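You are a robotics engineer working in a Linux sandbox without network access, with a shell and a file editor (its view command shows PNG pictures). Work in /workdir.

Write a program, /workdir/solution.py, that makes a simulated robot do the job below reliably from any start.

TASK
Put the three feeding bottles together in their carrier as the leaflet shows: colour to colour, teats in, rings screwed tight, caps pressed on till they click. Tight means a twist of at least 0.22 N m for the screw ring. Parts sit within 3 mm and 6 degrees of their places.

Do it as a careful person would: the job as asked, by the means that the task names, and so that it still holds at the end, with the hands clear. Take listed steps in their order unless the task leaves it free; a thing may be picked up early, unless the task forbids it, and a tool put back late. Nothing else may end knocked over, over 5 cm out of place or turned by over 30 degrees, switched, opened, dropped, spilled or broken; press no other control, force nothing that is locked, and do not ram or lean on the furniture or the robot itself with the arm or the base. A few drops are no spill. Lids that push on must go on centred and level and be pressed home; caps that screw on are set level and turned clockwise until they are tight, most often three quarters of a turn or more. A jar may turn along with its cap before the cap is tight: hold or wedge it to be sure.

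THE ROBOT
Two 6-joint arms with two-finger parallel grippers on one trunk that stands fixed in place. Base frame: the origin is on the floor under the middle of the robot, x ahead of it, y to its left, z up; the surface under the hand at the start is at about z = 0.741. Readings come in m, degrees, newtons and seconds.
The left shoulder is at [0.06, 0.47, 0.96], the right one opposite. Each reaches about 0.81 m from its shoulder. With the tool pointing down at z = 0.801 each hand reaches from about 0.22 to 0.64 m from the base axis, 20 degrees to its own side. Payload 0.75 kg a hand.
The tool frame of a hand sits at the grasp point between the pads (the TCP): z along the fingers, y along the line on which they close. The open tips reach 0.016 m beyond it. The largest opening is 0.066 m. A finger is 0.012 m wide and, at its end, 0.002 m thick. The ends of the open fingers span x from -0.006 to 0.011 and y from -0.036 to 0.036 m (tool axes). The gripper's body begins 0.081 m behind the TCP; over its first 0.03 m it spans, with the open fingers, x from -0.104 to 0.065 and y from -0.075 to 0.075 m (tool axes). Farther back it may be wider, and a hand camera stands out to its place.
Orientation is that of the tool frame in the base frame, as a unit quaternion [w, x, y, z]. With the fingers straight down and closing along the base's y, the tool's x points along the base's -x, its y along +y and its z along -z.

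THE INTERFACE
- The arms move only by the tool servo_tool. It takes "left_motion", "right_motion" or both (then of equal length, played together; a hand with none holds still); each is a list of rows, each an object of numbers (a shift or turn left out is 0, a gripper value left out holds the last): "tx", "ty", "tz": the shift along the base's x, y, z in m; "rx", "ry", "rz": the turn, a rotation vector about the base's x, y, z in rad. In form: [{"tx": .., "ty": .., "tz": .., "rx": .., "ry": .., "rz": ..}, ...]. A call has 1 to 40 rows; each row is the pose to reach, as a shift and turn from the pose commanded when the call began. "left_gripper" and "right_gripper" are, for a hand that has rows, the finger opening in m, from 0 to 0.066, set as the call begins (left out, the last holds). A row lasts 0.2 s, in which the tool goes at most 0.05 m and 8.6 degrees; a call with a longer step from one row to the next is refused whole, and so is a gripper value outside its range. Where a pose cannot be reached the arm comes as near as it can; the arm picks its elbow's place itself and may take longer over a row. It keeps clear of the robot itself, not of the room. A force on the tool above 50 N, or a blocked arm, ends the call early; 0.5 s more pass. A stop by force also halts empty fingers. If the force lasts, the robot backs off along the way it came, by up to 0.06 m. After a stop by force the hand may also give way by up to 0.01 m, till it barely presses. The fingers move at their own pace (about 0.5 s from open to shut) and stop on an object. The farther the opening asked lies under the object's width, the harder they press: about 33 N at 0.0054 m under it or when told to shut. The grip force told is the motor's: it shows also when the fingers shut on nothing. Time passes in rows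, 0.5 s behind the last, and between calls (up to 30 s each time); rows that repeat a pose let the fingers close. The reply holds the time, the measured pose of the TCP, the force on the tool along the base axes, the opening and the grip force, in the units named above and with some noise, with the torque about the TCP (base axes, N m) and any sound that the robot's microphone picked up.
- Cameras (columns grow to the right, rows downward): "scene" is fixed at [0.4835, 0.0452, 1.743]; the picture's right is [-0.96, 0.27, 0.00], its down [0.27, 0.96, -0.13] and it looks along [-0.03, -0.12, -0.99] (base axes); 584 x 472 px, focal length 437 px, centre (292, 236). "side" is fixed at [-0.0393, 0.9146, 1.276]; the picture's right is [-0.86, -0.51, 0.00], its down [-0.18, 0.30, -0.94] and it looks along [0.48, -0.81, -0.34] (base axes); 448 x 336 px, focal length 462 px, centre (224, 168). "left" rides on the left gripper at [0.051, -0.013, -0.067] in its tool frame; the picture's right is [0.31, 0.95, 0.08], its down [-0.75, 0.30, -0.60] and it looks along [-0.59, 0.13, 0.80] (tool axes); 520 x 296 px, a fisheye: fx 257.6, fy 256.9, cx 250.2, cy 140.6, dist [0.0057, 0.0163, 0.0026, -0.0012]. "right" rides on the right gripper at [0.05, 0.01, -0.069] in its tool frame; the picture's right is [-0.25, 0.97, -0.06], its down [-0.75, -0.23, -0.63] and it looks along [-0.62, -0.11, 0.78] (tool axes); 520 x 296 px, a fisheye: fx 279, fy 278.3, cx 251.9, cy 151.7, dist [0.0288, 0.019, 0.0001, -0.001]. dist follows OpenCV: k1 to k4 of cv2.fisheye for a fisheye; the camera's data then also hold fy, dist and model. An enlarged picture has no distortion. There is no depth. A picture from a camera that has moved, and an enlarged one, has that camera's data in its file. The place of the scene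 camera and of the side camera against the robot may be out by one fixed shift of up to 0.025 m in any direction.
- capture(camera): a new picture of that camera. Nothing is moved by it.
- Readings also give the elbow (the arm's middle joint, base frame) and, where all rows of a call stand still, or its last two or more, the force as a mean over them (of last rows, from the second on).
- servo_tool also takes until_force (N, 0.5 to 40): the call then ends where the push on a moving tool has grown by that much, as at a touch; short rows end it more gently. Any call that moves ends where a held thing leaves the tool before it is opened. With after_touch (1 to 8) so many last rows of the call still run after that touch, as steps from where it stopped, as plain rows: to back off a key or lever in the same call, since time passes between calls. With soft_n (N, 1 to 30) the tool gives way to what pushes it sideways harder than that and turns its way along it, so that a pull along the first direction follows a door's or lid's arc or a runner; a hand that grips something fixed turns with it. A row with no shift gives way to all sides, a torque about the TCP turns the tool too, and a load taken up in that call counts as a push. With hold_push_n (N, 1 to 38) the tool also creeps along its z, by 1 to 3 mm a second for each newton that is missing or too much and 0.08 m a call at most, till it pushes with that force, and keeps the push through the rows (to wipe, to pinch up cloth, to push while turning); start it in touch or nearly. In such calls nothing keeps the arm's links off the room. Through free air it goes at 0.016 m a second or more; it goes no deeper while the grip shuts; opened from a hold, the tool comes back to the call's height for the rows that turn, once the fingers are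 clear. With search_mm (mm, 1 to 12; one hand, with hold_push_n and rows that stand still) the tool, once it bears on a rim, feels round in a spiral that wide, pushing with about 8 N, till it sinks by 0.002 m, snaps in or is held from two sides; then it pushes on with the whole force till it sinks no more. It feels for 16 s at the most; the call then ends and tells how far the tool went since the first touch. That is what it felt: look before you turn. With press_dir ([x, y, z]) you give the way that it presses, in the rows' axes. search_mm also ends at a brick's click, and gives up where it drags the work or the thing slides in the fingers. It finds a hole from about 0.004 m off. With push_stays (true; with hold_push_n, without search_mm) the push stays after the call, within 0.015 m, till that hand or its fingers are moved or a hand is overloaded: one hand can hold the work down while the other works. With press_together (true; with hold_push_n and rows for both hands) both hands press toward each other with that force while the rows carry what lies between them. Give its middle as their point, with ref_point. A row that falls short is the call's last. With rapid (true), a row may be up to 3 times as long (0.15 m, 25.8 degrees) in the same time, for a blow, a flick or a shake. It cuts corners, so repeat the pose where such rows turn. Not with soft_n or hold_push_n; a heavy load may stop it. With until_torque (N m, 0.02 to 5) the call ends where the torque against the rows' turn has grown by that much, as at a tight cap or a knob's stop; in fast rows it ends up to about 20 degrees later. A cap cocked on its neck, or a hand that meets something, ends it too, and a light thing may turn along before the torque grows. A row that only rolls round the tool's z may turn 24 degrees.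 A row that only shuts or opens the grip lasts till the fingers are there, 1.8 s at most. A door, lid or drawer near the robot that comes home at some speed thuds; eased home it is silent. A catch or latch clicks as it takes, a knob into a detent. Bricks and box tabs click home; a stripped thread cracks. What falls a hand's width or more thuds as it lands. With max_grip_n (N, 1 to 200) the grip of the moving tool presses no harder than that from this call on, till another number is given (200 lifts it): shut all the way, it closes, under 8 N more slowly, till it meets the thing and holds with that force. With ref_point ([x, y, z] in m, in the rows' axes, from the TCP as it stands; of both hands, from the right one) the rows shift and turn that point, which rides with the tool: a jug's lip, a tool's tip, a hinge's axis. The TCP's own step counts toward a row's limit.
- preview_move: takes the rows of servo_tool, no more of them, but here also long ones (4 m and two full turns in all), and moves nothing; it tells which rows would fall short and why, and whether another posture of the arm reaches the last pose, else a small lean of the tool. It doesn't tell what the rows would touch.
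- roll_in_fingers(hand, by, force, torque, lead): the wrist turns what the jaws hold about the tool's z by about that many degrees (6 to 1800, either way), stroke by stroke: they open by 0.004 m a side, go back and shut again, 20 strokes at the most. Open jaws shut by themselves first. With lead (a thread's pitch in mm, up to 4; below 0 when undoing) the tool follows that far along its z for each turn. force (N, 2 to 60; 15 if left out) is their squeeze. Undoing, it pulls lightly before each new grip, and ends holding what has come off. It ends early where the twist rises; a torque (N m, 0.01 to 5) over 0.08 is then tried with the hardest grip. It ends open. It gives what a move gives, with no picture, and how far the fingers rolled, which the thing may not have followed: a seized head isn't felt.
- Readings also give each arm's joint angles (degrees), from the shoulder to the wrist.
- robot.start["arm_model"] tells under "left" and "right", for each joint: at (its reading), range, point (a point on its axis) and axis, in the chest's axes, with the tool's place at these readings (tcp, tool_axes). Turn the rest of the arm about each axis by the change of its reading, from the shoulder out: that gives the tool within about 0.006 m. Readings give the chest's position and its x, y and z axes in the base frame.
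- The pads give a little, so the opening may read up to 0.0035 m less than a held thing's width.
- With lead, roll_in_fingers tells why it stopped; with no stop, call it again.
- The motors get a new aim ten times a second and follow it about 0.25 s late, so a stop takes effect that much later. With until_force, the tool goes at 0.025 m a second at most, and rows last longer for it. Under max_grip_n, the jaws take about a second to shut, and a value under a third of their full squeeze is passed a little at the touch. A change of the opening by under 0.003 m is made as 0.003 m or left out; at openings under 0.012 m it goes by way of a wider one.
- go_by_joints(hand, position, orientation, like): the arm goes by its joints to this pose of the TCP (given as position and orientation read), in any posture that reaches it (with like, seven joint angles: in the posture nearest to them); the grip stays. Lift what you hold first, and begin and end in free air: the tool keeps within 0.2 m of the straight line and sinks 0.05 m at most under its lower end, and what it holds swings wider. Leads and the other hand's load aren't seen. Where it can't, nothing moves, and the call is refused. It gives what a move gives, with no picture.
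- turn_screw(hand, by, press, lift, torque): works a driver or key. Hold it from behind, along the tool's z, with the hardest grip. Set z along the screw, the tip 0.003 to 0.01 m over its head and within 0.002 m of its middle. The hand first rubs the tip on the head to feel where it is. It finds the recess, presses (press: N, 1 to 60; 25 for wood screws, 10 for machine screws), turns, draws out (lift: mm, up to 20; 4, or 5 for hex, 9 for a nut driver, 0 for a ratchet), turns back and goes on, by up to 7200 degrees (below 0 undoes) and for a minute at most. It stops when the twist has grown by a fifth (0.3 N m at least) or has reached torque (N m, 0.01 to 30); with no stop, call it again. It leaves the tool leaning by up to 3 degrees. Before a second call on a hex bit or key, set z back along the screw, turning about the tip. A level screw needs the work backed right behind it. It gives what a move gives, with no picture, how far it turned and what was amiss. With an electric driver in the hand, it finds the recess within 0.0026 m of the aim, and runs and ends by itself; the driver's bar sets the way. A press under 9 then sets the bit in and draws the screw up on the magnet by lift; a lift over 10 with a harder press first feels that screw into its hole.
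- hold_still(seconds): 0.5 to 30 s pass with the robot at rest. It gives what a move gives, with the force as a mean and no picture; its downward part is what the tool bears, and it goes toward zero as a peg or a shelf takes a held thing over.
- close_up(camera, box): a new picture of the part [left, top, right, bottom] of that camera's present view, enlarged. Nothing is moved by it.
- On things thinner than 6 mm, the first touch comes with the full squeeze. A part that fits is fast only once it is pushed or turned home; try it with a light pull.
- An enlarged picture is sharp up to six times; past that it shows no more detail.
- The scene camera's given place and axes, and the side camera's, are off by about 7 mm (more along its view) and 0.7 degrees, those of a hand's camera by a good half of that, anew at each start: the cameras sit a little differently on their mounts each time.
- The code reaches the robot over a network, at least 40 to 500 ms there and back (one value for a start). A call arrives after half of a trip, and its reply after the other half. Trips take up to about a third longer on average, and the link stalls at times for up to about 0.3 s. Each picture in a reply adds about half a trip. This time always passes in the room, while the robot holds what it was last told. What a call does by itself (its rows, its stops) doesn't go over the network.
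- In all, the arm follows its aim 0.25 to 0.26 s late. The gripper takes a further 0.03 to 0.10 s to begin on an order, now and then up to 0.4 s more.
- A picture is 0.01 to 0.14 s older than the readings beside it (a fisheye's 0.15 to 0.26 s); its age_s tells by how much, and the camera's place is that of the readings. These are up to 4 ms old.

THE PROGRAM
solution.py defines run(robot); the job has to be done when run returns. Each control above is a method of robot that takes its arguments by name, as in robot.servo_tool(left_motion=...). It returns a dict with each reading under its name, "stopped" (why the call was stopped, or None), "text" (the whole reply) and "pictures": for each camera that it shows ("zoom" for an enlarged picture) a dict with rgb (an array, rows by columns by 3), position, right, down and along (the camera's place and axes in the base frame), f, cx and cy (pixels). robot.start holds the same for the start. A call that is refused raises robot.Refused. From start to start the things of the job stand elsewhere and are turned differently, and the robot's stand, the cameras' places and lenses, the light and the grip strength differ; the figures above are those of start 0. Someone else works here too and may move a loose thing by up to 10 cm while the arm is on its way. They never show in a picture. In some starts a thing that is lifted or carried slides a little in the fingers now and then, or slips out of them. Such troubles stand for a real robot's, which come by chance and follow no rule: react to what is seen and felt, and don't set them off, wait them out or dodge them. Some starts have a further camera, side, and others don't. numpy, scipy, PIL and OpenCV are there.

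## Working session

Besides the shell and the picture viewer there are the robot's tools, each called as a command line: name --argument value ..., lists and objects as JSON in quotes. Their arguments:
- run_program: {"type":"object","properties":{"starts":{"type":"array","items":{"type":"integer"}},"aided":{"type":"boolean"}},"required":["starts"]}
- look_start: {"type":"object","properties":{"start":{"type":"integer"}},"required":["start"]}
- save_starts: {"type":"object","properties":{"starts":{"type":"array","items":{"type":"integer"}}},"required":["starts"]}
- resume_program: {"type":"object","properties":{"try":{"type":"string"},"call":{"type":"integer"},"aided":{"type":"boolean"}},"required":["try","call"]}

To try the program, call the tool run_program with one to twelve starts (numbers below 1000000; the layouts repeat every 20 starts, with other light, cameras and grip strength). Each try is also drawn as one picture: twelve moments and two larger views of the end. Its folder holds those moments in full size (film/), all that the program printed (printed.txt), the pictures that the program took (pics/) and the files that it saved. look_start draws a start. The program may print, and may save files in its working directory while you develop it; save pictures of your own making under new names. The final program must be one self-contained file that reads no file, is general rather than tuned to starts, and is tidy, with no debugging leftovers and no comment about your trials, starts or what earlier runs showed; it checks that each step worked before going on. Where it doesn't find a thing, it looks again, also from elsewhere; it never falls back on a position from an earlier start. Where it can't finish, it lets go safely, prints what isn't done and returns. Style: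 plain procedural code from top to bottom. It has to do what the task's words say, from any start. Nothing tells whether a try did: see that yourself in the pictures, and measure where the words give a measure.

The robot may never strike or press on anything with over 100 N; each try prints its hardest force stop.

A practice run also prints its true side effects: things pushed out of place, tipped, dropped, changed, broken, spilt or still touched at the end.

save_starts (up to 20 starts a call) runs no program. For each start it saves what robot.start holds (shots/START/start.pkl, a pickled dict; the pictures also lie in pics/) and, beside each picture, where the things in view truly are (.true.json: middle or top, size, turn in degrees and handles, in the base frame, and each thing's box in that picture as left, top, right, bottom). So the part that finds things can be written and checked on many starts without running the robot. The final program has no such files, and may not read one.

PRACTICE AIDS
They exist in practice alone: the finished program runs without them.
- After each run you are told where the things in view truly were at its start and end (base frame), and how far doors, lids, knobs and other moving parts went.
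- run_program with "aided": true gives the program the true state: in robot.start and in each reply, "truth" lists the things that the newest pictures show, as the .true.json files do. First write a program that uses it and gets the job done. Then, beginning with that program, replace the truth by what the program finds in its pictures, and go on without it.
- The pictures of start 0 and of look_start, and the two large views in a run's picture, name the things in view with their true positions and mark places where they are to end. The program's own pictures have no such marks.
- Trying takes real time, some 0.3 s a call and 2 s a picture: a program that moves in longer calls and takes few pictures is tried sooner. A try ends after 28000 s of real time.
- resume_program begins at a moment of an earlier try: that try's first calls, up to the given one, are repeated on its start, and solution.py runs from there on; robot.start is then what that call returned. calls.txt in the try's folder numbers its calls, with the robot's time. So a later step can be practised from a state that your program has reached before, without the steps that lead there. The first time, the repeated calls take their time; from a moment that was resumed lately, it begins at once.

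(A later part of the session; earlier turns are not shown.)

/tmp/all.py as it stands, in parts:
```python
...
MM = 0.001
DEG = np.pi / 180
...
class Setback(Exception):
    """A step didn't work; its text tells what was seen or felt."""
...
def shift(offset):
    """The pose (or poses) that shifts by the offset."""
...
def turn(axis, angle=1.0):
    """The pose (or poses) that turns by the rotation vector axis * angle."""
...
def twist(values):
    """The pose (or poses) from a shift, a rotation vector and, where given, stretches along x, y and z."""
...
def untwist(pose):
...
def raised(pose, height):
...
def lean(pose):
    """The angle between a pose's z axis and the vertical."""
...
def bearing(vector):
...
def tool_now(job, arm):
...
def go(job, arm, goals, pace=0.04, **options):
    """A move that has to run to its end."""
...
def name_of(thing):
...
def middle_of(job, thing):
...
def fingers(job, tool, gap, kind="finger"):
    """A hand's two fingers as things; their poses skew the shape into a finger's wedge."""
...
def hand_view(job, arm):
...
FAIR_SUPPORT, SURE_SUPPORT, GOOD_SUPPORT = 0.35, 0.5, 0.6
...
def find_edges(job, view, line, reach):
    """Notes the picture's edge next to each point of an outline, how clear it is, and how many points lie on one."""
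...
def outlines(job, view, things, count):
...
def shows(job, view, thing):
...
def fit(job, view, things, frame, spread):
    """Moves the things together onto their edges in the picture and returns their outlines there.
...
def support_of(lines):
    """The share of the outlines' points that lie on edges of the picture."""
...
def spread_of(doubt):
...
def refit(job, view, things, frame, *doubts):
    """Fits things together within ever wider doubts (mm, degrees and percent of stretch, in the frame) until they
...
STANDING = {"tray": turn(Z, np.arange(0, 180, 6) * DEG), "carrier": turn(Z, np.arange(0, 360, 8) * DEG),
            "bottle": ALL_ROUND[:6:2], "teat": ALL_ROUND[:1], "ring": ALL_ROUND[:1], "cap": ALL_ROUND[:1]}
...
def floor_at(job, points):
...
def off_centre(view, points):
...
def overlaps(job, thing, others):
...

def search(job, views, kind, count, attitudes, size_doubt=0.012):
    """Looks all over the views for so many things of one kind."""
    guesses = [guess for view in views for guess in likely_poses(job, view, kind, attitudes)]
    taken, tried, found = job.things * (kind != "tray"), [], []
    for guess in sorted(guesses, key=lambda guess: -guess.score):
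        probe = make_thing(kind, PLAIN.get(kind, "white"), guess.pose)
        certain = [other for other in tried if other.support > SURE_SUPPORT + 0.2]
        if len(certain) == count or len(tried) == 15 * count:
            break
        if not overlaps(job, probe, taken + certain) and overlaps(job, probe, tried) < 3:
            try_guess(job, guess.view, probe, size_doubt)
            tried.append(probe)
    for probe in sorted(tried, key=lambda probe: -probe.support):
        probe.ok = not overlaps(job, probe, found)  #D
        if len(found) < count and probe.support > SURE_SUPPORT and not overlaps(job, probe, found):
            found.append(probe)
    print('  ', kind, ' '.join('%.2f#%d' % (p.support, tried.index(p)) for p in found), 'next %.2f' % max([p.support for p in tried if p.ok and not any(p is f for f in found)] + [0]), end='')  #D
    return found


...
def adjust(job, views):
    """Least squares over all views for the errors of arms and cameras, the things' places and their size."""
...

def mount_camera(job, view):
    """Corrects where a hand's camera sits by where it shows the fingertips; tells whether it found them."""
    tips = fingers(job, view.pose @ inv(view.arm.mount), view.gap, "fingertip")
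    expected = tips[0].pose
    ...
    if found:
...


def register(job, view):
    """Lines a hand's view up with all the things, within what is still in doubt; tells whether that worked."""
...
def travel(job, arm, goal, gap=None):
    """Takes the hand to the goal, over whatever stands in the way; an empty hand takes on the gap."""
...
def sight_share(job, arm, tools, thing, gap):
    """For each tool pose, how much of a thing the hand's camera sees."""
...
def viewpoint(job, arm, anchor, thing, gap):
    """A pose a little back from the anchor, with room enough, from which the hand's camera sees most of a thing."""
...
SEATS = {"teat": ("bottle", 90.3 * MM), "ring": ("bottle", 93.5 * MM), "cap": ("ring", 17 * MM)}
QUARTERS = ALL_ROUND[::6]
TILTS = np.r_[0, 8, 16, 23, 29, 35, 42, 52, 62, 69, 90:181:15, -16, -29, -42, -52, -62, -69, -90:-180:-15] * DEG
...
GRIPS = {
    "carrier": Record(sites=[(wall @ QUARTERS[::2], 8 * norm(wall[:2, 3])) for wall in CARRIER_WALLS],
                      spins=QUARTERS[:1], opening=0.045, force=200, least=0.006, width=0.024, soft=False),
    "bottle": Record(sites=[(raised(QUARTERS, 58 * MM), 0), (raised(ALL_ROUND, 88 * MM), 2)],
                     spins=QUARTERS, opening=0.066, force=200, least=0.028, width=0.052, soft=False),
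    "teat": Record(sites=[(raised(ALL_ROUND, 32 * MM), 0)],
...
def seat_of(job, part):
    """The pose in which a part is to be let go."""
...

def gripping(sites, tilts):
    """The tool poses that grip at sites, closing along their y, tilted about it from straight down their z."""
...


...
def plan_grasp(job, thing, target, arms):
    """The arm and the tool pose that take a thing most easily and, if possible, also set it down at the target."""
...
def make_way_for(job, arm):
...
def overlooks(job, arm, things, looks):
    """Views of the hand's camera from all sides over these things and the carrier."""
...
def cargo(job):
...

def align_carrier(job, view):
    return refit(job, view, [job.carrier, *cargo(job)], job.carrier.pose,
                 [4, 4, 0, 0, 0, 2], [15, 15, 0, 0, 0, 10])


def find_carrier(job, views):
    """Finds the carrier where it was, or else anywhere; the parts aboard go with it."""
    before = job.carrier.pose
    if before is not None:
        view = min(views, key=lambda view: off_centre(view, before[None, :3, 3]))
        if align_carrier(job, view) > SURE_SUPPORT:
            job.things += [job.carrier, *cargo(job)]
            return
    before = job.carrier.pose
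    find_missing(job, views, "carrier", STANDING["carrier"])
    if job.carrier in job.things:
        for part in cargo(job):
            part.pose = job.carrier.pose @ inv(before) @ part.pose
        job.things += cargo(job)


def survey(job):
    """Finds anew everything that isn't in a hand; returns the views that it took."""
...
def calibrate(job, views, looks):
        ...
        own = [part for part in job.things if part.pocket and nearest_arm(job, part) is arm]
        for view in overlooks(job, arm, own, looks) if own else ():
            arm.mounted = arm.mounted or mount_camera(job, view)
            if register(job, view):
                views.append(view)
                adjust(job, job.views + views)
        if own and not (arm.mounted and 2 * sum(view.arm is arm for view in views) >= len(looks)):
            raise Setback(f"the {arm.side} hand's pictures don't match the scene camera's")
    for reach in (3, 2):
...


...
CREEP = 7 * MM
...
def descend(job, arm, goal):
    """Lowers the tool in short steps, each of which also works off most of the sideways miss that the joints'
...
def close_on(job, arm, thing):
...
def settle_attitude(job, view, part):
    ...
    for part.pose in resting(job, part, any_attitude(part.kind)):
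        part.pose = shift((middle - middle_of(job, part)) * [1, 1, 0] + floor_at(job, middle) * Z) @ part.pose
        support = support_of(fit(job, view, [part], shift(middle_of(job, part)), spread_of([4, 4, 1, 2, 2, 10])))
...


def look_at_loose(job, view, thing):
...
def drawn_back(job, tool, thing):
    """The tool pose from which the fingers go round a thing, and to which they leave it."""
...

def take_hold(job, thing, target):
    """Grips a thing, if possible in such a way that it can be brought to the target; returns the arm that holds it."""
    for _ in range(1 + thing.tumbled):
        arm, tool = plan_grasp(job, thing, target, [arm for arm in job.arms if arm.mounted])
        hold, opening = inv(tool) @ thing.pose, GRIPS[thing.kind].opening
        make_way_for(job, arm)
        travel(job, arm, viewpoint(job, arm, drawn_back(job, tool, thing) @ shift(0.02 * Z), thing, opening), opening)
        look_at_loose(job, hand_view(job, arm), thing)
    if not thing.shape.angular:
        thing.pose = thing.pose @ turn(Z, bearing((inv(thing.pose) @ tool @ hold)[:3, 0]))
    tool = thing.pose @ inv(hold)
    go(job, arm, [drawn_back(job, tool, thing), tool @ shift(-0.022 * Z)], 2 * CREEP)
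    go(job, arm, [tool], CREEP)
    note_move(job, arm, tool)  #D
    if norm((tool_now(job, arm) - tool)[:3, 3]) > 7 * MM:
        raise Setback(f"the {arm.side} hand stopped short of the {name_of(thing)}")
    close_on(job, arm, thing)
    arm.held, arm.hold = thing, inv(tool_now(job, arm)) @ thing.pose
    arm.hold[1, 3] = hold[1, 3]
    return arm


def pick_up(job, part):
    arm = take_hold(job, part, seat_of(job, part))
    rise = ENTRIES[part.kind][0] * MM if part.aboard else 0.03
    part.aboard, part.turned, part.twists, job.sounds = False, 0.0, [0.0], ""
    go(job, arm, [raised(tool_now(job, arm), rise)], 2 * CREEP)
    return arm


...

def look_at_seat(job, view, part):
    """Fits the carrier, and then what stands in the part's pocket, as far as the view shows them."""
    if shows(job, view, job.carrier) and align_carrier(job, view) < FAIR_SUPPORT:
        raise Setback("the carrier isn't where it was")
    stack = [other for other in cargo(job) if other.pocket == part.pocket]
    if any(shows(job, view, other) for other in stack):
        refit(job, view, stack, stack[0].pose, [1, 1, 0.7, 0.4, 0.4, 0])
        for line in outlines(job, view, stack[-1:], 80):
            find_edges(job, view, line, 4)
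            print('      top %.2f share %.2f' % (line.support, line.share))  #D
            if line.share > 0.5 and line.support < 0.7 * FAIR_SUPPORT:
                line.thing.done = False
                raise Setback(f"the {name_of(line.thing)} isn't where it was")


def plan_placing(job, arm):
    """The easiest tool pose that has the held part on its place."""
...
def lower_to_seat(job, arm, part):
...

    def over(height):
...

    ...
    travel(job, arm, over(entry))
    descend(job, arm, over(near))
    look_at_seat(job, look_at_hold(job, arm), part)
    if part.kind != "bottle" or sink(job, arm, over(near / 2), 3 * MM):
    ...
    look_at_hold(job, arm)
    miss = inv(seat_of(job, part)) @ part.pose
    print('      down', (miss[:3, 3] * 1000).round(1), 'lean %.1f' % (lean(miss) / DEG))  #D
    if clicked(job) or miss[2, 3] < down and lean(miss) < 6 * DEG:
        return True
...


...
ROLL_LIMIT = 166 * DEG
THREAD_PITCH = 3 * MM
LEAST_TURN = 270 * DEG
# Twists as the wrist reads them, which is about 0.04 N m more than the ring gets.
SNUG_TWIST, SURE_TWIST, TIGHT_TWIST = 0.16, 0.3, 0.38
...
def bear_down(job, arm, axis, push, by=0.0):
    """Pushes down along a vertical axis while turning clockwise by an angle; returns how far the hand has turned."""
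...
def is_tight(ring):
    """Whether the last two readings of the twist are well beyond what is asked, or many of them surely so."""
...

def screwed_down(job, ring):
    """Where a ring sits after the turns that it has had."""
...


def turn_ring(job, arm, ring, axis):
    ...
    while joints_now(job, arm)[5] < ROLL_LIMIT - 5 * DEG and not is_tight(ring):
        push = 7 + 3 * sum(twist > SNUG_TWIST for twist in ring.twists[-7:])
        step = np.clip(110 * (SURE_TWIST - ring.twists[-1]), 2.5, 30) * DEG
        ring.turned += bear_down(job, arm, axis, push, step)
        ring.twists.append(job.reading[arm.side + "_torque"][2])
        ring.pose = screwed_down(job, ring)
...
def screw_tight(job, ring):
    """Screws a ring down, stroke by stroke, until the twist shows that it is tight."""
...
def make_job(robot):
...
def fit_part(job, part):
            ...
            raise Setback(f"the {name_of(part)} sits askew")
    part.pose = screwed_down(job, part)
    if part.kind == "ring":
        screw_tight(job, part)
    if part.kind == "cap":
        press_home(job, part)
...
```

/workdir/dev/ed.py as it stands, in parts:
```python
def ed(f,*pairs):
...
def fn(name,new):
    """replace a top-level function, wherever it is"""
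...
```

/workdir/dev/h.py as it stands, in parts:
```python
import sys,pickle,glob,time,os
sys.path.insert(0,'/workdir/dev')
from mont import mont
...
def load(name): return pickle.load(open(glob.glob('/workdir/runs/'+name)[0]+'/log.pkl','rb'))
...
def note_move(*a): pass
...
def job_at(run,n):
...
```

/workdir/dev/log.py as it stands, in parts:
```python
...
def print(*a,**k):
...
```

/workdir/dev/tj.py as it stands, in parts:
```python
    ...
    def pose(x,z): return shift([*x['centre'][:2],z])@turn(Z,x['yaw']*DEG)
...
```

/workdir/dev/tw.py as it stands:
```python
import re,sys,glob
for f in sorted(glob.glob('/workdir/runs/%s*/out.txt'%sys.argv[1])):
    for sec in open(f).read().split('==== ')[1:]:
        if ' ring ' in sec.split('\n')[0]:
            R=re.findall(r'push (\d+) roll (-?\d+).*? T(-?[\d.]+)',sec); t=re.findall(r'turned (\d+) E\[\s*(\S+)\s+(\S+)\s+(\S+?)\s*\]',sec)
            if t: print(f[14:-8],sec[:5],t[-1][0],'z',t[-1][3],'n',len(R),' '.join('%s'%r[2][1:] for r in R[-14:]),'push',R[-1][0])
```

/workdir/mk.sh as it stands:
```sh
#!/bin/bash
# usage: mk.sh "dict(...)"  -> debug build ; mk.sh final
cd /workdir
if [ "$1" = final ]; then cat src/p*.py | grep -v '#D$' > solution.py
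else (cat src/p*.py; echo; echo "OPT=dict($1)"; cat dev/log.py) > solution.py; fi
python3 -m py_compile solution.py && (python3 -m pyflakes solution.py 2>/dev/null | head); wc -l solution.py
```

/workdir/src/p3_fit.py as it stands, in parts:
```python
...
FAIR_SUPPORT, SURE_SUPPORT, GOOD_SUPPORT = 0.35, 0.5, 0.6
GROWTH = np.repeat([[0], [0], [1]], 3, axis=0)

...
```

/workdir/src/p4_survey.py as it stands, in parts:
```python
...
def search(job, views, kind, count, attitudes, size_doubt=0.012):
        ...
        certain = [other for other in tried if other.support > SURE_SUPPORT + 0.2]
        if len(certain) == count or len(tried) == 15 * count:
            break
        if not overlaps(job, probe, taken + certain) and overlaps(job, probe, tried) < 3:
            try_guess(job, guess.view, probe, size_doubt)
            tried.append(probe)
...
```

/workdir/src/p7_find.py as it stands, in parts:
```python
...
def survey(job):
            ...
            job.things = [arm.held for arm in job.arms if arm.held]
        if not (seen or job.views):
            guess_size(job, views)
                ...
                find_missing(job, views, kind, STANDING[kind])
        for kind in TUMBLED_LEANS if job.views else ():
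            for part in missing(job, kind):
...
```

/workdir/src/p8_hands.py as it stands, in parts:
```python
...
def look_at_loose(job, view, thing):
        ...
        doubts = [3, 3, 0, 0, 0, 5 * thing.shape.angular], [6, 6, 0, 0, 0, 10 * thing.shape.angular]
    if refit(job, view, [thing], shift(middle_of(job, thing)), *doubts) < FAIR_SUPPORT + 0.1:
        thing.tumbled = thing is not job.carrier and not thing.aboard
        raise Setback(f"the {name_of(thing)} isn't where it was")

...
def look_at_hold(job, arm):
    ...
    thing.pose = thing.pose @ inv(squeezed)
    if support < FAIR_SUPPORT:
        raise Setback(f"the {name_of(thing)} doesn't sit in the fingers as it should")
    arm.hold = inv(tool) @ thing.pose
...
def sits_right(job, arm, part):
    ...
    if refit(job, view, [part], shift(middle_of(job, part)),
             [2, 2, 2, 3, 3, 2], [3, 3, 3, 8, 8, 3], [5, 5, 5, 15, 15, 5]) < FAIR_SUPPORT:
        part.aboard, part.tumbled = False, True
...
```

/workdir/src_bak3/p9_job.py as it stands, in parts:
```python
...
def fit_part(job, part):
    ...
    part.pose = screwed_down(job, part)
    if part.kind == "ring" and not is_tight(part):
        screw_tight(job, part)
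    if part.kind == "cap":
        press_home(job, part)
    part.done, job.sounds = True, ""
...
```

View /workdir/v/a.png

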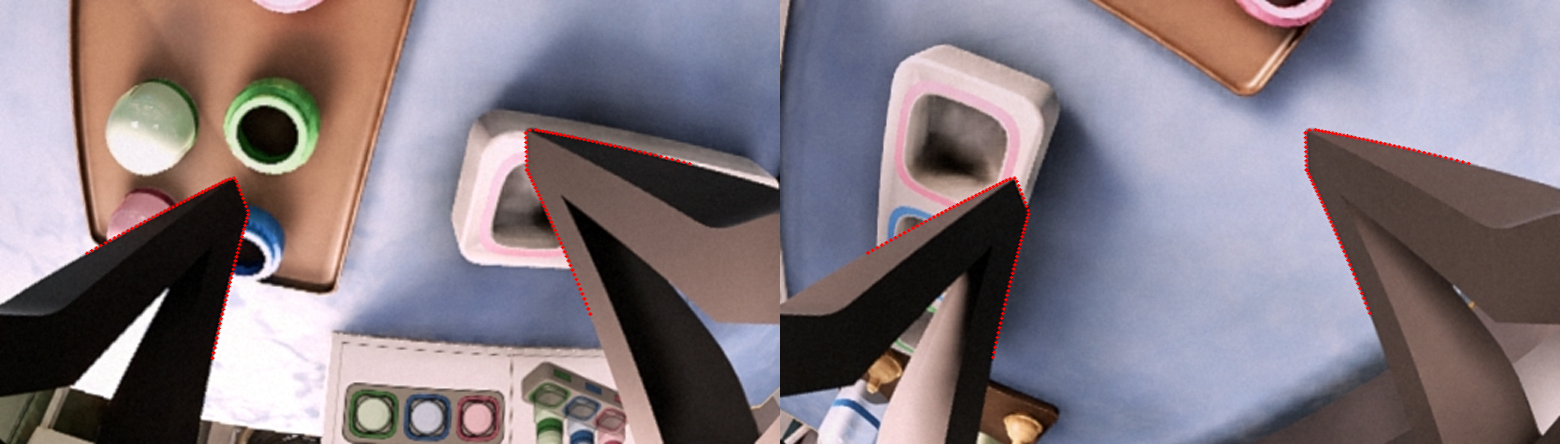

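```bash
cd /workdir && python3 - <<'EOF'
import sys; sys.path.insert(0,'/workdir/dev')
from h import *
L=load('036_start213'); j0=make_job(Record(start=L[0][2])); j=job_at('036_start213',46)
print(untwist(inv(j0.arms[1].mount)@j.arms[1].mount)*1000)
EOF
cat > /tmp/e.py <<'EOF'
import sys; sys.path.insert(0,'/workdir/dev')
from ed import *
fn('mount_camera','''
def mount_camera(job, arm, views):
    """Corrects where a hand's camera sits by where its views show the fingertips."""
    corrections = []
    for view in views:
        tips = fingers(job, view.pose @ inv(arm.mount), view.gap, "fingertip")
        expected = tips[0].pose
        if support_of(fit(job, view, tips, view.pose, spread_of([3, 3, 8, 0.3, 0.3, 0.3]))) > GOOD_SUPPORT:
            corrections.append(untwist(inv(view.pose) @ expected @ inv(tips[0].pose) @ view.pose))
    if len(corrections) < 3:
        raise Setback(f"the {arm.side} hand's camera doesn't show the fingertips")
    print('<%d %s>' % (len(corrections), np.std(corrections, 0)[:3] * 1000), end='')  #D
    arm.mount, arm.mounted = arm.mount @ twist(np.median(corrections, axis=0)), True
''')
ed('p7','''        for view in overlooks(job, arm, own, looks) if own else ():
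            arm.mounted = arm.mounted or mount_camera(job, view)
            if register(job, view):
                views.append(view)
                adjust(job, job.views + views)
        if own and not (arm.mounted and 2 * sum(view.arm is arm for view in views) >= len(looks)):
''','''        hand_views = list(overlooks(job, arm, own, looks)) if own else []
        if own and not arm.mounted:
            mount_camera(job, arm, hand_views)
        for view in hand_views:
            if register(job, view):
                views.append(view)
                adjust(job, job.views + views)
        if 2 * sum(view.arm is arm for view in views) < len(hand_views):
''')
ed('p8','floor_at(job, middle) * Z','floor_at(job, middle[None]) * Z')
EOF
python3 /tmp/e.py; awk '/==== pink cap/{c++} c==1||c==2' runs/036_start209/out.txt | cut -c1-150 | head -50; grep -A8 "shut to 0" runs/036_start209/out.txt | cut -c1-170
```

```text
[ -7.04  -2.62   9.68  -1.19   0.36 -11.56]
==== pink cap call 554 t 1063
   grasp right cost 3.69 tilt 16 strain 0.00 crowd 0.49 site 16 [  32.   37.   94.  -16.   40. -122.]
    #556 fit cap sup 0.92 share 0.68 d[-0.7  0.   0.   0.   0.  -0. ] E[-0.5 -0.   0.3] tilt 0/0
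      [558]  off[-0.4 -0.7 -0.8 -0.2 -0.   0.2] F[-5. -4.  2.] T-0.07 g66.1
      gap 44.8 force 10
    #561 fit held cap sup 0.85 share 0.60 d[ 0.1  0.3 -0.2  0.1  0.1  0. ] E[-0.4 -0.7 -0.4] tilt 0/0
   place cost 0.36 [  67.   43.   60.   -7.   64. -147.]
   place cost 0.36 [  67.   43.   60.   -7.   64. -147.]
    #563 fit held cap sup 0.66 share 0.60 d[ 0.2 -0.  -0.1  0.   0.1  0. ] E[ 0.8 -1.1  1.4] tilt 0/0
    #563 fit ring+ sup 0.72 share 0.90 d[ 0.2  1.9  0.1 -0.4  0.1 -0. ] E[0.1 0.5 0.1] tilt 0/0
      top 0.82 share 0.90
 (-0.2 0.9 10.2|2) (-0.6 0.4 5.5|3) (-0.8 0.1 0.2|2)
    #568 fit held cap sup 0.80 share 0.60 d[-0.1  0.  -0.   0.1 -0.2  0. ] E[ 0.5 -0.5  1.9] tilt 0/0
 (-0.7 0.1 17.2|2) (-0.8 0.4 12.9|3) (-0.9 0.6 8.1|2) (0.5 1.5 6.7|10) (1.2 1.9 4.2|10)      [573] stopped: ; heard: snap
 (-0.3 -0.8 -1.6|6)
    #574 fit held cap sup 0.66 share 0.59 d[ 0.4 -0.2  2.4  0.2  0.2  0. ] E[ 0.3 -0.6  1.4] tilt 1/1
      down [ 1.1 -0.3 -0.3] lean 0.5
    #579 fit carrier+ sup 0.67 share 0.32 d[ 0.5  1.5  0.   0.   0.  -1.4] E[0.2 0.1 0.3] tilt 0/0 yaw -0
    #579 fit cap sup 0.55 share 0.64 d[-2.9  2.3 -2.3  1.4  1.  -0. ] E[-0.   0.7 -0.6] tilt 0/2
    #579 fit cap sup 0.48 share 0.75 d[-1.4  1.3  0.8 -7.5 -6.5  0.1] E[ 1.5 -0.3  2.5] tilt 0/10
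    #579 fit cap sup 0.43 share 0.64 d[ 1.2 -1.   9.1 -2.7 12.1  0.2] E[ 4.  -2.6 10.8] tilt 0/12
      miss [-0.9 -4.1 -2.3] lean 1.7
Setback: the pink cap sits askew
     at call 579
   tray 0.94#0 0.89#1 next 0.00    #587 fit carrier+ sup 0.74 share 0.80 d[ 0.2 -0.1  0.   0.   0.   0.1] E[-0.  -0.   0.3] tilt 0/0 yaw 0
   cap 0.87#0 0.86#1 next 0.00 missing []
==== pink cap call 587 t 1109
    #589 fit carrier+ sup 0.61 share 0.40 d[ 0.1 -0.4  0.   0.   0.   1. ] E[-0.4  0.   0.3] tilt 0/0 yaw 1
    #589 fit cap+ sup 0.67 share 0.74 d[-0.  -0.  -0.7  0.4 -0.2 -0. ] E[ 0.4 -0.2  1. ] tilt 0/0
      top 0.67 share 0.74
 (-0.6 0.9 10.0|2) (-0.5 0.5 5.0|3) (-0.1 -0.4 -0.0|3)
      [594] push 6 roll 3 off[ 0.7 -0.7  1.5 -0.1 -0.1  0. ] F[ 1. -4. 13.] T-0.02 g13.1
    #598 fit carrier+ sup 0.66 share 0.42 d[-0.2  0.2  0.   0.   0.  -0.4] E[-0.2  0.2  0.3] tilt 0/0 yaw 1
    #598 fit cap sup 0.70 share 0.74 d[-0.5  0.4 -0.4 -0.9  0.3  0. ] E[0.6 0.1 0.6] tilt 0/1
      miss [ 0.2 -0.6 -0.4] lean 0.9
==== blue cap call 598 t 1126
   grasp right cost 0.31 tilt 16 strain 0.10 crowd 0.01 site 11 [ 21.  54.  60.  20.  61. -81.]
    #601 fit cap sup 0.91 share 0.79 d[-1.2 -0.9  0.   0.   0.   0. ] E[-1.1 -1.5  0.3] tilt 0/0
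      [603]  off[ 0.1  0.6 -0.1  0.1 -0.2 -0.1] F[-8. -3.  2.] T0.03 g65.5
      gap 46.3 force 9
    #606 fit held cap sup 0.90 share 0.71 d[ 1.   0.2 -1.2  0.   0.7  0. ] E[-0.6 -0.5 -1.1] tilt 0/1
   place cost 0.02 [ 59.  30.  84.  18.  56. -61.]
   place cost 0.02 [ 59.  30.  84.  18.  56. -61.]
    #608 fit held cap sup 0.76 share 0.71 d[ 0.2 -0.  -0.2  0.   0.  -0. ] E[0.5 0.2 1.4] tilt 1/0
    #608 fit ring+ sup 0.68 share 0.78 d[-0.  -0.2 -0.1 -0.1 -0.   0. ] E[ 0.1 -0.1  1.1] tilt 0/0
      top 0.84 share 0.78
 (1.2 0.6 10.6|2) (0.8 -0.7 5.8|3) (0.8 -0.6 0.6|2)
    #613 fit held cap sup 0.66 share 0.72 d[-0.3  0.1  0.2 -0.   0.3  0. ] E[-0.1 -0.2  1.5] tilt 1/0
    #613 fit ring+ sup 0.38 share 0.31 d[ 0.1 -0.1 -0.   0.   0.  -0. ] E[-0.2 -0.1  1.1] tilt 0/1
      top 0.64 share 0.31
Setback: the fingers shut to 0 mm at the carrier
     at call 51
   tray 0.92#0 0.86#1 next 0.00    #60 fit carrier sup 0.12 share 1.00 d[ 0.4 -3.8  0.   0.   0.  -1.2] E[ 70.2 -25.3   0.2] tilt 0/0 yaw -0
    #60 fit carrier sup 0.94 share 1.00 d[ 15.7 -77.2   0.    0.    0.   -1.3] E[-0.2  0.7  0.2] tilt 0/0 yaw -0
   ring 0.95#2 0.94#0 0.93#1 next 0.00   teat 0.99#1 0.98#2 0.98#0 next 0.00   bottle 0.85#1 0.83#0 0.81#2 next 0.00   cap 0.86#0 0.85#1 0.79#2 next 0.00 missing []
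tray E [-1.1  1.7] [-0.5 -2.8]
tray E [-1.7 -1. ] [-0.2 -1.6]
==== carrier call 60 t 141
   slide [-192.1 -100.    15. ] [0. 0. 0.] work 0.17 clear [29. 30. 35. 35. 35. 35. 35. 35. 35. 35. 35. 35.]
--
Setback: the fingers shut to 0 mm at the pink ring
     at call 271
   tray 0.94#1 0.93#0 next 0.00    #279 fit carrier+ sup 0.78 share 0.87 d[ 0.2 -1.5  0.   0.   0.   0.5] E[ 0.1 -0.1  0.3] tilt 0/0 yaw 0
   ring 0.95#0 0.95#1 0.92#2 next 0.00   cap 0.86#1 0.85#2 0.81#0 next 0.00 missing []
==== pink ring call 279 t 509
   grasp right cost 8.00 tilt 52 strain 0.37 crowd 0.91 site 17 [ 38.  66.  49. -49.  23.  59.]
    #281 fit ring sup 0.61 share 0.83 d[-2.6  0.7  0.   0.   0.  -0. ] E[-1.8  0.9  0. ] tilt 0/0
      [283]  off[ 0.8  1.4  4.3  0.2 -0.2 -0.1] F[-7. -7.  4.] T0.12 g65.5
      gap 39.4 force 33
```

```bash
cd /workdir && cat > /tmp/e.py <<'EOF'
import sys; sys.path.insert(0,'/workdir/dev')
from ed import *
fn('screwed_down','')
ed('p8','THREAD_PITCH = 3 * MM\n','','screwed_down(job, ring)','place_of(job, ring)')
ed('p9','screwed_down(job, part)','place_of(job, part)')
ed('p6','QUARTERS = ALL','THREAD_PITCH, THREAD_LENGTH = 3 * MM, 6 * MM\nQUARTERS = ALL','''def gripping(''','''def place_of(job, part):
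    """Where a part that is aboard sits: on its seat, or lower by the turns that it has had."""
    return raised(seat_of(job, part), -min(THREAD_PITCH * part.turned / (360 * DEG), THREAD_LENGTH))


def gripping(''')
fn('align_carrier','''
def align_carrier(job, view):
    """Fits the carrier together with the parts aboard, each taken to be on its place; returns their support."""
    for part in cargo(job):
        part.pose = place_of(job, part)
    return refit(job, view, [job.carrier, *cargo(job)], job.carrier.pose,
                 [4, 4, 0, 0, 0, 2], [15, 15, 0, 0, 0, 10])
''')
fn('find_carrier','''
def find_carrier(job, views):
    """Finds the carrier where it was, or else anywhere; the parts aboard go with it."""
    def aligned():
        view = min(views, key=lambda view: off_centre(view, job.carrier.pose[None, :3, 3]))
        return align_carrier(job, view) > SURE_SUPPORT

    if job.carrier.pose is not None and aligned():
        job.things += [job.carrier, *cargo(job)]
        return
    for probe in search(job, views, "carrier", 1, STANDING["carrier"], least=FAIR_SUPPORT):
        job.carrier.pose = probe.pose
        if aligned():
            job.things += [job.carrier, *cargo(job)]
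''')
ed('p4','size_doubt=0.012):','size_doubt=0.012, least=SURE_SUPPORT):','probe.support > SURE_SUPPORT and not','probe.support > least and not')
fn('look_at_seat','''
def look_at_seat(job, view, part):
    """Fits the carrier, and then what stands in the part's pocket, as far as the view shows them."""
    if shows(job, view, job.carrier) and align_carrier(job, view) < FAIR_SUPPORT:
        raise Setback("the carrier isn't where it was")
    stack = [other for other in cargo(job) if other.pocket == part.pocket]
    if any(shows(job, view, other) for other in stack):
        support = refit(job, view, stack, stack[0].pose, [1.3, 1.3, 0.7, 0.4, 0.4, 0])
        for line in outlines(job, view, stack[-1:], 80):
            find_edges(job, view, line, 4)
            print('      top %.2f share %.2f' % (line.support, line.share))  #D
            support = min(support, line.support + (line.share < 0.5))
        if support < 0.7 * FAIR_SUPPORT:
            stack[-1].done = False
            raise Setback(f"the {name_of(stack[-1])} isn't where it was")
''')
fn('take_hold','''
def take_hold(job, thing, target):
    """Grips a thing, if possible in such a way that it can be brought to the target; returns the arm that holds it.
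    The hand looks at it from a good viewpoint, and once more before the fingers go round it."""
    def looked_at():
        look_at_loose(job, hand_view(job, arm), thing)
        if not thing.shape.angular:
            thing.pose = thing.pose @ turn(Z, bearing((inv(thing.pose) @ tool @ hold)[:3, 0]))
        return thing.pose @ inv(hold)

    for _ in range(1 + thing.tumbled):
        arm, tool = plan_grasp(job, thing, target, [arm for arm in job.arms if arm.mounted])
        hold, opening = inv(tool) @ thing.pose, GRIPS[thing.kind].opening
        make_way_for(job, arm)
        travel(job, arm, viewpoint(job, arm, drawn_back(job, tool, thing) @ shift(0.02 * Z), thing, opening), opening)
        tool = looked_at()
    go(job, arm, [drawn_back(job, tool, thing)], 2 * CREEP)
    if sight_share(job, arm, tool_now(job, arm)[None], thing, opening)[0] > 0.4:
        tool = looked_at()
    go(job, arm, [tool @ shift(-0.022 * Z)], 2 * CREEP)
    go(job, arm, [tool], CREEP)
    note_move(job, arm, tool)  #D
    if norm((tool_now(job, arm) - tool)[:3, 3]) > 7 * MM:
        raise Setback(f"the {arm.side} hand stopped short of the {name_of(thing)}")
    close_on(job, arm, thing)
    arm.held, arm.hold = thing, inv(tool_now(job, arm)) @ thing.pose
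    arm.hold[1, 3] = hold[1, 3]
    return arm
''')
ed('p8','''    descend(job, arm, over(near))
''','''    if descend(job, arm, over(near)) > 6 * MM:
        raise Setback(f"the {name_of(part)} meets something above its place")
''','''    miss = inv(seat_of(job, part)) @ part.pose
    print('      miss''','''    miss = shift(-job.size * part.shape.height / 2 * Z) @ inv(seat_of(job, part)) @ shift(middle_of(job, part))
    print('      miss''','''(lean(miss) / DEG))  #D
    return norm(miss[:2, 3]) < 3.5 * MM and miss[2, 3] < 3 * MM and lean(miss) < 6 * DEG''','''(lean(part.pose) / DEG))  #D
    return norm(miss[:2, 3]) < 3 * MM and miss[2, 3] < 3 * MM and lean(part.pose) < 6 * DEG''',
'''        push = 7 + 3 * sum(twist > SNUG_TWIST for twist in ring.twists[-7:])
        step = np.clip(110 * (SURE_TWIST - ring.twists[-1]), 2.5, 30) * DEG
        ring.turned += bear_down(job, arm, axis, push, step)
''','''        snug = sum(twist > SNUG_TWIST for twist in ring.twists[-5:])
        step = 3 if snug else 10 if ring.turned > LEAST_TURN else 30
        ring.turned += bear_down(job, arm, axis, 7 + 3 * snug, step * DEG)
''')
ed('p9','''    if part.kind == "ring":
        screw_tight(job, part)
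''','''    if part.kind == "ring" and not is_tight(part):
        screw_tight(job, part)
        survey(job)
''')
EOF
python3 /tmp/e.py; python3 - <<'EOF'
import sys; sys.path.insert(0,'/workdir/dev')
from h import *
L=load('036_start219')
for i in range(426,len(L)):
    n,kw,r=L[i]; print(i,n,[(x['centre'],x['tilt']) for x in r.get('truth') or [] if x['name']=='screw ring' and x['centre'][2]<.8])
print(sorted(os.listdir('/workdir/runs/036_start219/pics'))[-14:])
EOF
./mk.sh "setbacks=4,resume='/workdir/runs/036_start219/job426.pkl',survey=True,until='pink cap'"
```

```text
426 servo_tool [([0.504, -0.058, 0.747], 0)]
427 servo_tool [([0.504, -0.058, 0.747], 0)]
428 capture [([0.504, -0.058, 0.747], 0)]
429 close_up [([0.504, -0.058, 0.747], 0)]
430 close_up [([0.504, -0.058, 0.747], 0)]
431 close_up [([0.504, -0.058, 0.747], 0)]
432 close_up [([0.504, -0.058, 0.747], 0)]
433 servo_tool [([0.504, -0.058, 0.747], 0)]
434 capture [([0.504, -0.058, 0.747], 0)]
['472_right.json', '472_right.png', '475_scene.json', '475_scene.png', '476_zoom.json', '476_zoom.png', '477_zoom.json', '477_zoom.png', '478_zoom.json', '478_zoom.png', '479_zoom.json', '479_zoom.png', '481_right.json', '481_right.png']
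1874 solution.py
```

resume_program --try "036_start219" --call 426 --aided true

```text
start 219: the program ran to its end; ended at 1039 s after 106 calls; force stops 0; side effects: none; picture: runs/037_start219/film.png
truly, at the start (base frame, m): bottle carrier middle [0.54, 0.027, 0.755], turned 18.0 degrees; feeding bottle middle [0.557, 0.288, 0.79], turned -21.0 degrees; bottle teat middle [0.456, 0.182, 0.762], turned 169.0 degrees; feeding bottle middle [0.631, 0.262, 0.79], turned -125.0 degrees; bottle teat middle [0.525, 0.195, 0.762], turned 65.0 degrees; feeding bottle middle [0.471, 0.307, 0.79], turned -45.0 degrees; bottle teat middle [0.633, 0.192, 0.762], turned -168.0 degrees; screw ring middle [0.434, -0.21, 0.751], turned 140.0 degrees; teat cap middle [0.493, -0.3, 0.759], turned 110.0 degrees; screw ring middle [0.502, -0.225, 0.751], turned 131.0 degrees; teat cap middle [0.612, -0.302, 0.759], turned 59.0 degrees; screw ring middle [0.593, -0.198, 0.751], turned 125.0 degrees; teat cap middle [0.409, -0.306, 0.759], turned 89.0 degrees; bottle drying tray middle [0.547, 0.233, 0.742], turned -96.0 degrees; ring drying tray middle [0.518, -0.26, 0.742], turned -98.0 degrees
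truly, at the end (base frame, m): bottle carrier middle [0.317, -0.018, 0.755], turned 68.0 degrees; feeding bottle middle [0.287, -0.093, 0.794], turned -114.0 degrees; bottle teat middle [0.347, 0.058, 0.86], turned 149.0 degrees; feeding bottle middle [0.317, -0.018, 0.794], turned 155.0 degrees; bottle teat middle [0.287, -0.093, 0.86], turned 38.0 degrees; feeding bottle middle [0.346, 0.058, 0.794], turned -111.0 degrees; bottle teat middle [0.317, -0.018, 0.86], turned 136.0 degrees; screw ring middle [0.287, -0.093, 0.846], turned 146.0 degrees; teat cap middle [0.493, -0.3, 0.759], turned 110.0 degrees; screw ring middle [0.317, -0.018, 0.846], turned 120.0 degrees; teat cap middle [0.612, -0.302, 0.759], turned 59.0 degrees; screw ring middle [0.504, -0.058, 0.747], turned 113.0 degrees; teat cap middle [0.409, -0.306, 0.759], turned 89.0 degrees; ring drying tray middle [0.518, -0.26, 0.742], turned -98.0 degrees
Setback: the green ring isn't where it was
Setback: the green ring isn't where it was
Setback: the green ring isn't where it was
Setback: the green ring isn't where it was
Not done: green ring, pink cap, blue cap, green cap
cpu 46 s, calls 107
```

```bash
cd /workdir; cut -c1-170 $(ls -d runs/* | tail -1)/out.txt | grep -v 'push 7' | head -90
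```

```text
   tray 0.96#0 0.92#1 next 0.00   ring 0.92#0 0.75#4 0.75#1 next 0.08   carrier 0.71#0 next 0.00    #432 fit carrier+ sup 0.83 share 0.76 d[-2.6 -9.6  0.   0.   0.  -7. ]
   cap 0.88#0 0.83#1 0.82#2 next 0.00 missing [('ring', 'green')]
   tray 0.96#0 0.92#1 next 0.00 missing [('ring', 'green')]
   tray 0.96#0 0.91#1 next 0.00 missing [('ring', 'green')]
   tray 0.96#0 0.91#1 next 0.00 missing [('ring', 'green')]
 missing [('ring', 'green')]
 missing [('ring', 'green')]
 missing [('ring', 'green')]
 missing [('ring', 'green')]
 missing [('ring', 'green')]
 missing [('ring', 'green')]
 missing [('ring', 'green')]
 missing [('ring', 'green')]
 missing [('ring', 'green')]
 missing [('ring', 'green')]
 missing [('ring', 'green')]
 missing [('ring', 'green')]
 missing [('ring', 'green')]
 missing [('ring', 'green')]
 missing [('ring', 'green')]
 missing [('ring', 'green')]
==== green ring call 486 t 949
    #489 fit carrier+ sup 0.55 share 0.34 d[ 0.4  0.2  0.   0.   0.  -0.3] E[-0.1  0.5 -0.4] tilt 0/0 yaw 0
    #489 fit carrier+ sup 0.55 share 0.35 d[ 0.3  0.2  0.   0.   0.  -0.3] E[-0.1  0.5 -0.4] tilt 0/0 yaw 0
    #489 fit ring sup 0.24 share 0.82 d[-6.   2.4 -3.4 -0.2  1.8  0.1] E[23.4 78.1  2.4] tilt 0/2
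    #489 fit ring sup 0.39 share 0.72 d[-3.8  4.5 -7.5 -9.1 13.3 -0. ] E[25.7 80.1 -1.7] tilt 0/16
    #489 fit ring sup 0.42 share 0.74 d[-4.   4.1 -9.3  6.7 -2.  -0.2] E[25.4 79.7 -3.5] tilt 0/7
      miss [ 2.8  5.1 -7.5] lean 16.1
   grasp left cost 0.04 tilt 16 strain 0.00 crowd 0.33 site 9 [-49.  36.  78. -17.  67.  -6.]
    #491 fit ring sup 0.36 share 0.91 d[-0.6 -0.5  0.3 -0.3 -0.6  0.6] E[25.1 79.6 -1.4] tilt 0/16
    #491 fit ring sup 0.23 share 0.86 d[  0.4   2.5   0.9 -16.5   8.    1.4] E[26.  82.6 -0.8] tilt 0/33
Setback: the green ring isn't where it was
     at call 491
   tray 0.96#0 0.91#1 next 0.00   ring 0.95#0 0.75#2 0.75#5 next 0.09   carrier 0.71#0 next 0.00    #500 fit carrier+ sup 0.75 share 0.73 d[-0.4 -0.2  0.   0.   0.   0.2]
   cap 0.91#1 0.82#0 0.80#2 next 0.00 missing []
==== green ring call 500 t 967
    #502 fit carrier+ sup 0.56 share 0.34 d[ 0.1  0.4  0.   0.   0.  -0.2] E[-0.4  0.3 -0.4] tilt 0/0 yaw 0
    #502 fit carrier+ sup 0.56 share 0.34 d[ 0.1  0.4  0.   0.   0.  -0.2] E[-0.4  0.3 -0.4] tilt 0/0 yaw 0
    #502 fit ring sup 0.22 share 0.84 d[-4.4  4.6 -2.4 -0.3 -0.5  0. ] E[24.7 80.1  3.4] tilt 0/1
    #502 fit ring sup 0.45 share 0.71 d[-4.4  4.3 -7.9  7.  -0.5  0.2] E[24.8 79.8 -2.1] tilt 0/7
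    #502 fit ring sup 0.43 share 0.69 d[-4.7  4.1 -8.1  0.9  2.4 -0.1] E[24.5 79.6 -2.3] tilt 0/3
      miss [ 2.4  5.6 -7.9] lean 7.1
   grasp left cost 0.02 tilt 4 strain 0.00 crowd 0.27 site 9 [-57.  33.  82.   3.  61.   8.]
    #504 fit ring sup 0.31 share 0.64 d[-2.6  3.6 -0.3 -1.3 -0.9 -0.6] E[22.1 83.4 -2.4] tilt 0/6
    #504 fit ring sup 0.38 share 0.47 d[-5.2  4.7 -3.7 17.3 26.1  3.5] E[19.6 84.5 -5.8] tilt 0/35
Setback: the green ring isn't where it was
     at call 504
   tray 0.96#0 0.91#1 next 0.00   ring 0.94#0 0.77#1 0.76#4 next 0.12   carrier 0.71#1 next 0.00    #513 fit carrier+ sup 0.75 share 0.73 d[-0.2 -0.4  0.   0.   0.   0.2]
   cap 0.89#0 0.83#1 0.82#2 next 0.00 missing []
==== green ring call 513 t 992
    #515 fit carrier+ sup 0.56 share 0.38 d[ 0.3  0.1  0.   0.   0.  -0.3] E[-0.1  0.4 -0.4] tilt 0/0 yaw 0
    #515 fit carrier+ sup 0.56 share 0.38 d[ 0.3  0.1  0.   0.   0.  -0.3] E[-0.   0.4 -0.4] tilt 0/0 yaw 0
    #515 fit ring sup 0.23 share 0.85 d[-3.9  5.6 -2.4  0.9 -2.  -0. ] E[25.7 81.1  3.4] tilt 0/2
    #515 fit ring sup 0.41 share 0.74 d[-5.8  5.3 -4.5  3.4  2.8 -0.2] E[23.8 80.7  1.2] tilt 0/4
    #515 fit ring sup 0.41 share 0.71 d[-6.2  8.  -0.5 11.   2.6  0.6] E[23.3 83.5  5.3] tilt 0/11
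      miss [ 2.8  7.3 -4.5] lean 4.4
   grasp left cost 0.01 tilt 4 strain 0.00 crowd 0.22 site 9 [-56.  32.  83.   0.  59.  -4.]
    #517 fit ring sup 0.35 share 0.67 d[-1.6  1.7 -0.   0.6  1.3  0.2] E[22.2 82.4  1.2] tilt 0/6
    #517 fit ring sup 0.37 share 0.55 d[-1.9  1.9 -4.8  3.8  6.  -5.7] E[21.9 82.6 -3.5] tilt 0/11
Setback: the green ring isn't where it was
     at call 517
   tray 0.96#0 0.91#1 next 0.00   ring 0.95#0 0.76#1 0.72#4 next 0.09   carrier 0.71#1 next 0.00    #526 fit carrier+ sup 0.76 share 0.73 d[-0.3 -0.1  0.   0.   0.   0.3]
   cap 0.90#0 0.82#1 0.81#2 next 0.00 missing []
==== green ring call 526 t 1017
    #528 fit carrier+ sup 0.57 share 0.37 d[ 0.   0.   0.   0.   0.  -0.2] E[-0.1  0.  -0.4] tilt 0/0 yaw 0
    #528 fit carrier+ sup 0.57 share 0.37 d[ 0.   0.   0.   0.   0.  -0.2] E[-0.1  0.  -0.4] tilt 0/0 yaw 0
    #528 fit ring sup 0.28 share 0.77 d[-5.2  4.7 -4.3  0.1  2.   0. ] E[24.2 79.9  1.4] tilt 0/2
    #528 fit ring sup 0.44 share 0.85 d[-6.1  3.3 -3.6 -6.7  6.3  0.1] E[23.3 78.5  2.2] tilt 0/9
    #528 fit ring sup 0.43 share 0.62 d[-4.6  5.  -8.6  4.9  0.8 -0.1] E[24.9 80.2 -2.8] tilt 0/5
      miss [ 0.8  6.9 -3.6] lean 9.2
   grasp left cost 0.01 tilt 9 strain 0.00 crowd 0.32 site 9 [-52.  33.  81. -10.  63.   3.]
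    #530 fit ring sup 0.34 share 0.83 d[-0.   1.5 -0.2 -0.7  1.1 -0.1] E[23.3 80.   2. ] tilt 0/10
    #530 fit ring sup 0.24 share 0.76 d[  2.9   0.2  -4.5 -13.6  17.7   1. ] E[26.2 78.7 -2.2] tilt 0/31
Setback: the green ring isn't where it was
     at call 530
Not done: green ring, pink cap, blue cap, green cap
```

```bash
cd /workdir && cat > /tmp/e.py <<'EOF'
import sys; sys.path.insert(0,'/workdir/dev')
from ed import *
ed('p7','if not (seen or job.views):','if not (seen or job.calibrations):','TUMBLED_LEANS if job.views else','TUMBLED_LEANS if job.calibrations else')
ed('p4','''        if len(certain) == count or len(tried) == 15 * count:
            break
        if not overlaps(job, probe, taken + certain) and overlaps(job, probe, tried) < 3:
''','''        if len(certain) == count or len(tried) == 15 * count + len(attitudes):
            break
        alike = [other for other in tried if abs(lean(other.pose) - lean(probe.pose)) < DEG]
        if not overlaps(job, probe, taken + certain) and overlaps(job, probe, alike) < 3:
''')
ed('p3','''GROWTH =''','''LEAST_SUPPORT = {"carrier": 0.4, "bottle": 0.35, "teat": 0.38, "ring": 0.5, "cap": 0.42}
GROWTH =''')
ed('p8','''*doubts) < FAIR_SUPPORT + 0.1:
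        thing.tumbled = thing is not job.carrier and not thing.aboard
''','''*doubts) < LEAST_SUPPORT[thing.kind]:
        thing.aboard, thing.tumbled = False, thing is not job.carrier
''','''    if support < FAIR_SUPPORT:
        raise Setback(f"the {name_of(thing)} doesn't sit''','''    if support < LEAST_SUPPORT[thing.kind]:
        raise Setback(f"the {name_of(thing)} doesn't sit''','[5, 5, 5, 15, 15, 5]) < FAIR_SUPPORT:','[5, 5, 5, 15, 15, 5]) < LEAST_SUPPORT[part.kind]:')
EOF
python3 /tmp/e.py; ./mk.sh "setbacks=3,resume='/workdir/runs/036_start219/job426.pkl',survey=True,until='pink cap'"
```

```text
1876 solution.py
```

resume_program --try "036_start219" --call 426 --aided true

```text
start 219: the program ran to its end; ended at 872 s after 28 calls; force stops 0; side effects: none; picture: runs/038_start219/film.png
truly, at the start (base frame, m): bottle carrier middle [0.54, 0.027, 0.755], turned 18.0 degrees; feeding bottle middle [0.557, 0.288, 0.79], turned -21.0 degrees; bottle teat middle [0.456, 0.182, 0.762], turned 169.0 degrees; feeding bottle middle [0.631, 0.262, 0.79], turned -125.0 degrees; bottle teat middle [0.525, 0.195, 0.762], turned 65.0 degrees; feeding bottle middle [0.471, 0.307, 0.79], turned -45.0 degrees; bottle teat middle [0.633, 0.192, 0.762], turned -168.0 degrees; screw ring middle [0.434, -0.21, 0.751], turned 140.0 degrees; teat cap middle [0.493, -0.3, 0.759], turned 110.0 degrees; screw ring middle [0.502, -0.225, 0.751], turned 131.0 degrees; teat cap middle [0.612, -0.302, 0.759], turned 59.0 degrees; screw ring middle [0.593, -0.198, 0.751], turned 125.0 degrees; teat cap middle [0.409, -0.306, 0.759], turned 89.0 degrees; bottle drying tray middle [0.547, 0.233, 0.742], turned -96.0 degrees; ring drying tray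 middle [0.518, -0.26, 0.742], turned -98.0 degrees
truly, at the end (base frame, m): bottle carrier middle [0.317, -0.018, 0.755], turned 68.0 degrees; feeding bottle middle [0.287, -0.093, 0.794], turned -114.0 degrees; bottle teat middle [0.347, 0.058, 0.86], turned 149.0 degrees; feeding bottle middle [0.317, -0.018, 0.794], turned 155.0 degrees; bottle teat middle [0.287, -0.093, 0.86], turned 38.0 degrees; feeding bottle middle [0.346, 0.058, 0.794], turned -111.0 degrees; bottle teat middle [0.317, -0.018, 0.86], turned 136.0 degrees; screw ring middle [0.287, -0.093, 0.846], turned 146.0 degrees; teat cap middle [0.493, -0.3, 0.759], turned 110.0 degrees; screw ring middle [0.317, -0.018, 0.846], turned 120.0 degrees; teat cap middle [0.612, -0.302, 0.759], turned 59.0 degrees; screw ring middle [0.281, -0.179, 0.747], turned -63.0 degrees; teat cap middle [0.409, -0.306, 0.759], turned 89.0 degrees; ring drying tray middle [0.518, -0.26, 0.742], turned -98.0 degrees
Setback: the right arm was stopped: stopped in row 9 (right hand): the held thing left the tool; the commanded pose is now the mea
Setback: the green ring isn't where it was
Setback: the green ring isn't where it was
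Not done: green ring, pink cap, blue cap, green cap
cpu 11 s, calls 29
```

```bash
cd /workdir; cut -c1-170 $(ls -d runs/* | tail -1)/out.txt | grep -v 'push 7\|^ (' | head -70; python3 dev/tw.py 038
```

```text
      [429] stopped: stopped in row 9 (right hand): the held thing left the tool; the commanded pose is now the measured one; heard: thud
Setback: the right arm was stopped: stopped in row 9 (right hand): the held thing left the tool; the commanded pose is now the measured one
     at call 429
   tray 0.96#0 0.91#1 next 0.00    #437 fit carrier+ sup 0.83 share 0.76 d[-2.6 -9.6  0.   0.   0.  -7.1] E[-0.   0.  -0.4] tilt 0/0 yaw 0
   cap 0.81#0 0.81#2 0.79#1 next 0.00   ring 0.56#0 next 0.41 missing []
==== green ring call 437 t 832
   grasp right cost 5.91 tilt 30 strain 0.00 crowd 0.13 site 9 [ 21.  44.  86. -29.  25.  44.]
      attitudes [(0.38, 180), (0.32, 90), (0.29, 1), (0.26, 90), (0.26, 90), (0.23, 90)]
    #439 fit ring sup 0.43 share 0.61 d[ 0.  -0.   0.1 -1.1 -1.9  0. ] E[ 333.5 -121.6    4.1] tilt 0/177
    #439 fit ring sup 0.57 share 0.61 d[ 1.1 -0.  -0.  -0.6 -7.3 -1. ] E[ 334.6 -121.6    4. ] tilt 0/172
   grasp right cost 6.67 tilt 38 strain 0.00 crowd 0.32 site 9 [ 25.  46.  87. -56.  28.  85.]
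    #441 fit ring sup 0.31 share 0.63 d[ 1.9 -1.   0.2 -0.4 -0.2  0.1] E[ 336.5 -122.6    4.2] tilt 0/172
    #441 fit ring sup 0.36 share 0.63 d[ 1.3  0.7 -0.4  6.   8.4  1.4] E[ 335.9 -120.9    3.6] tilt 0/175
Setback: the green ring isn't where it was
     at call 441
   tray 0.96#0 0.92#1 next 0.00    #450 fit carrier+ sup 0.83 share 0.76 d[ 0. -0.  0.  0.  0. -0.] E[-0.   0.1 -0.4] tilt 0/0 yaw 0
   cap 0.83#1 0.83#0 0.80#2 next 0.00   ring 0.57#0 next 0.40 missing []
==== green ring call 450 t 856
   grasp right cost 5.80 tilt 30 strain 0.00 crowd 0.09 site 9 [ 24.  46.  82. -36.  34.  65.]
      attitudes [(0.41, 180), (0.34, 91), (0.28, 90), (0.26, 1), (0.24, 90), (0.24, 90)]
    #452 fit ring sup 0.42 share 0.62 d[ 0.2 -0.  -0.1 -0.3  0.1  0.1] E[ 333.7 -122.2    3.8] tilt 0/179
    #452 fit ring sup 0.44 share 0.61 d[ 1.4 -0.4 -1.1 -1.3 -2.9  0.8] E[ 334.9 -122.5    2.8] tilt 0/177
Setback: the green ring isn't where it was
     at call 452
Not done: green ring, pink cap, blue cap, green cap
```

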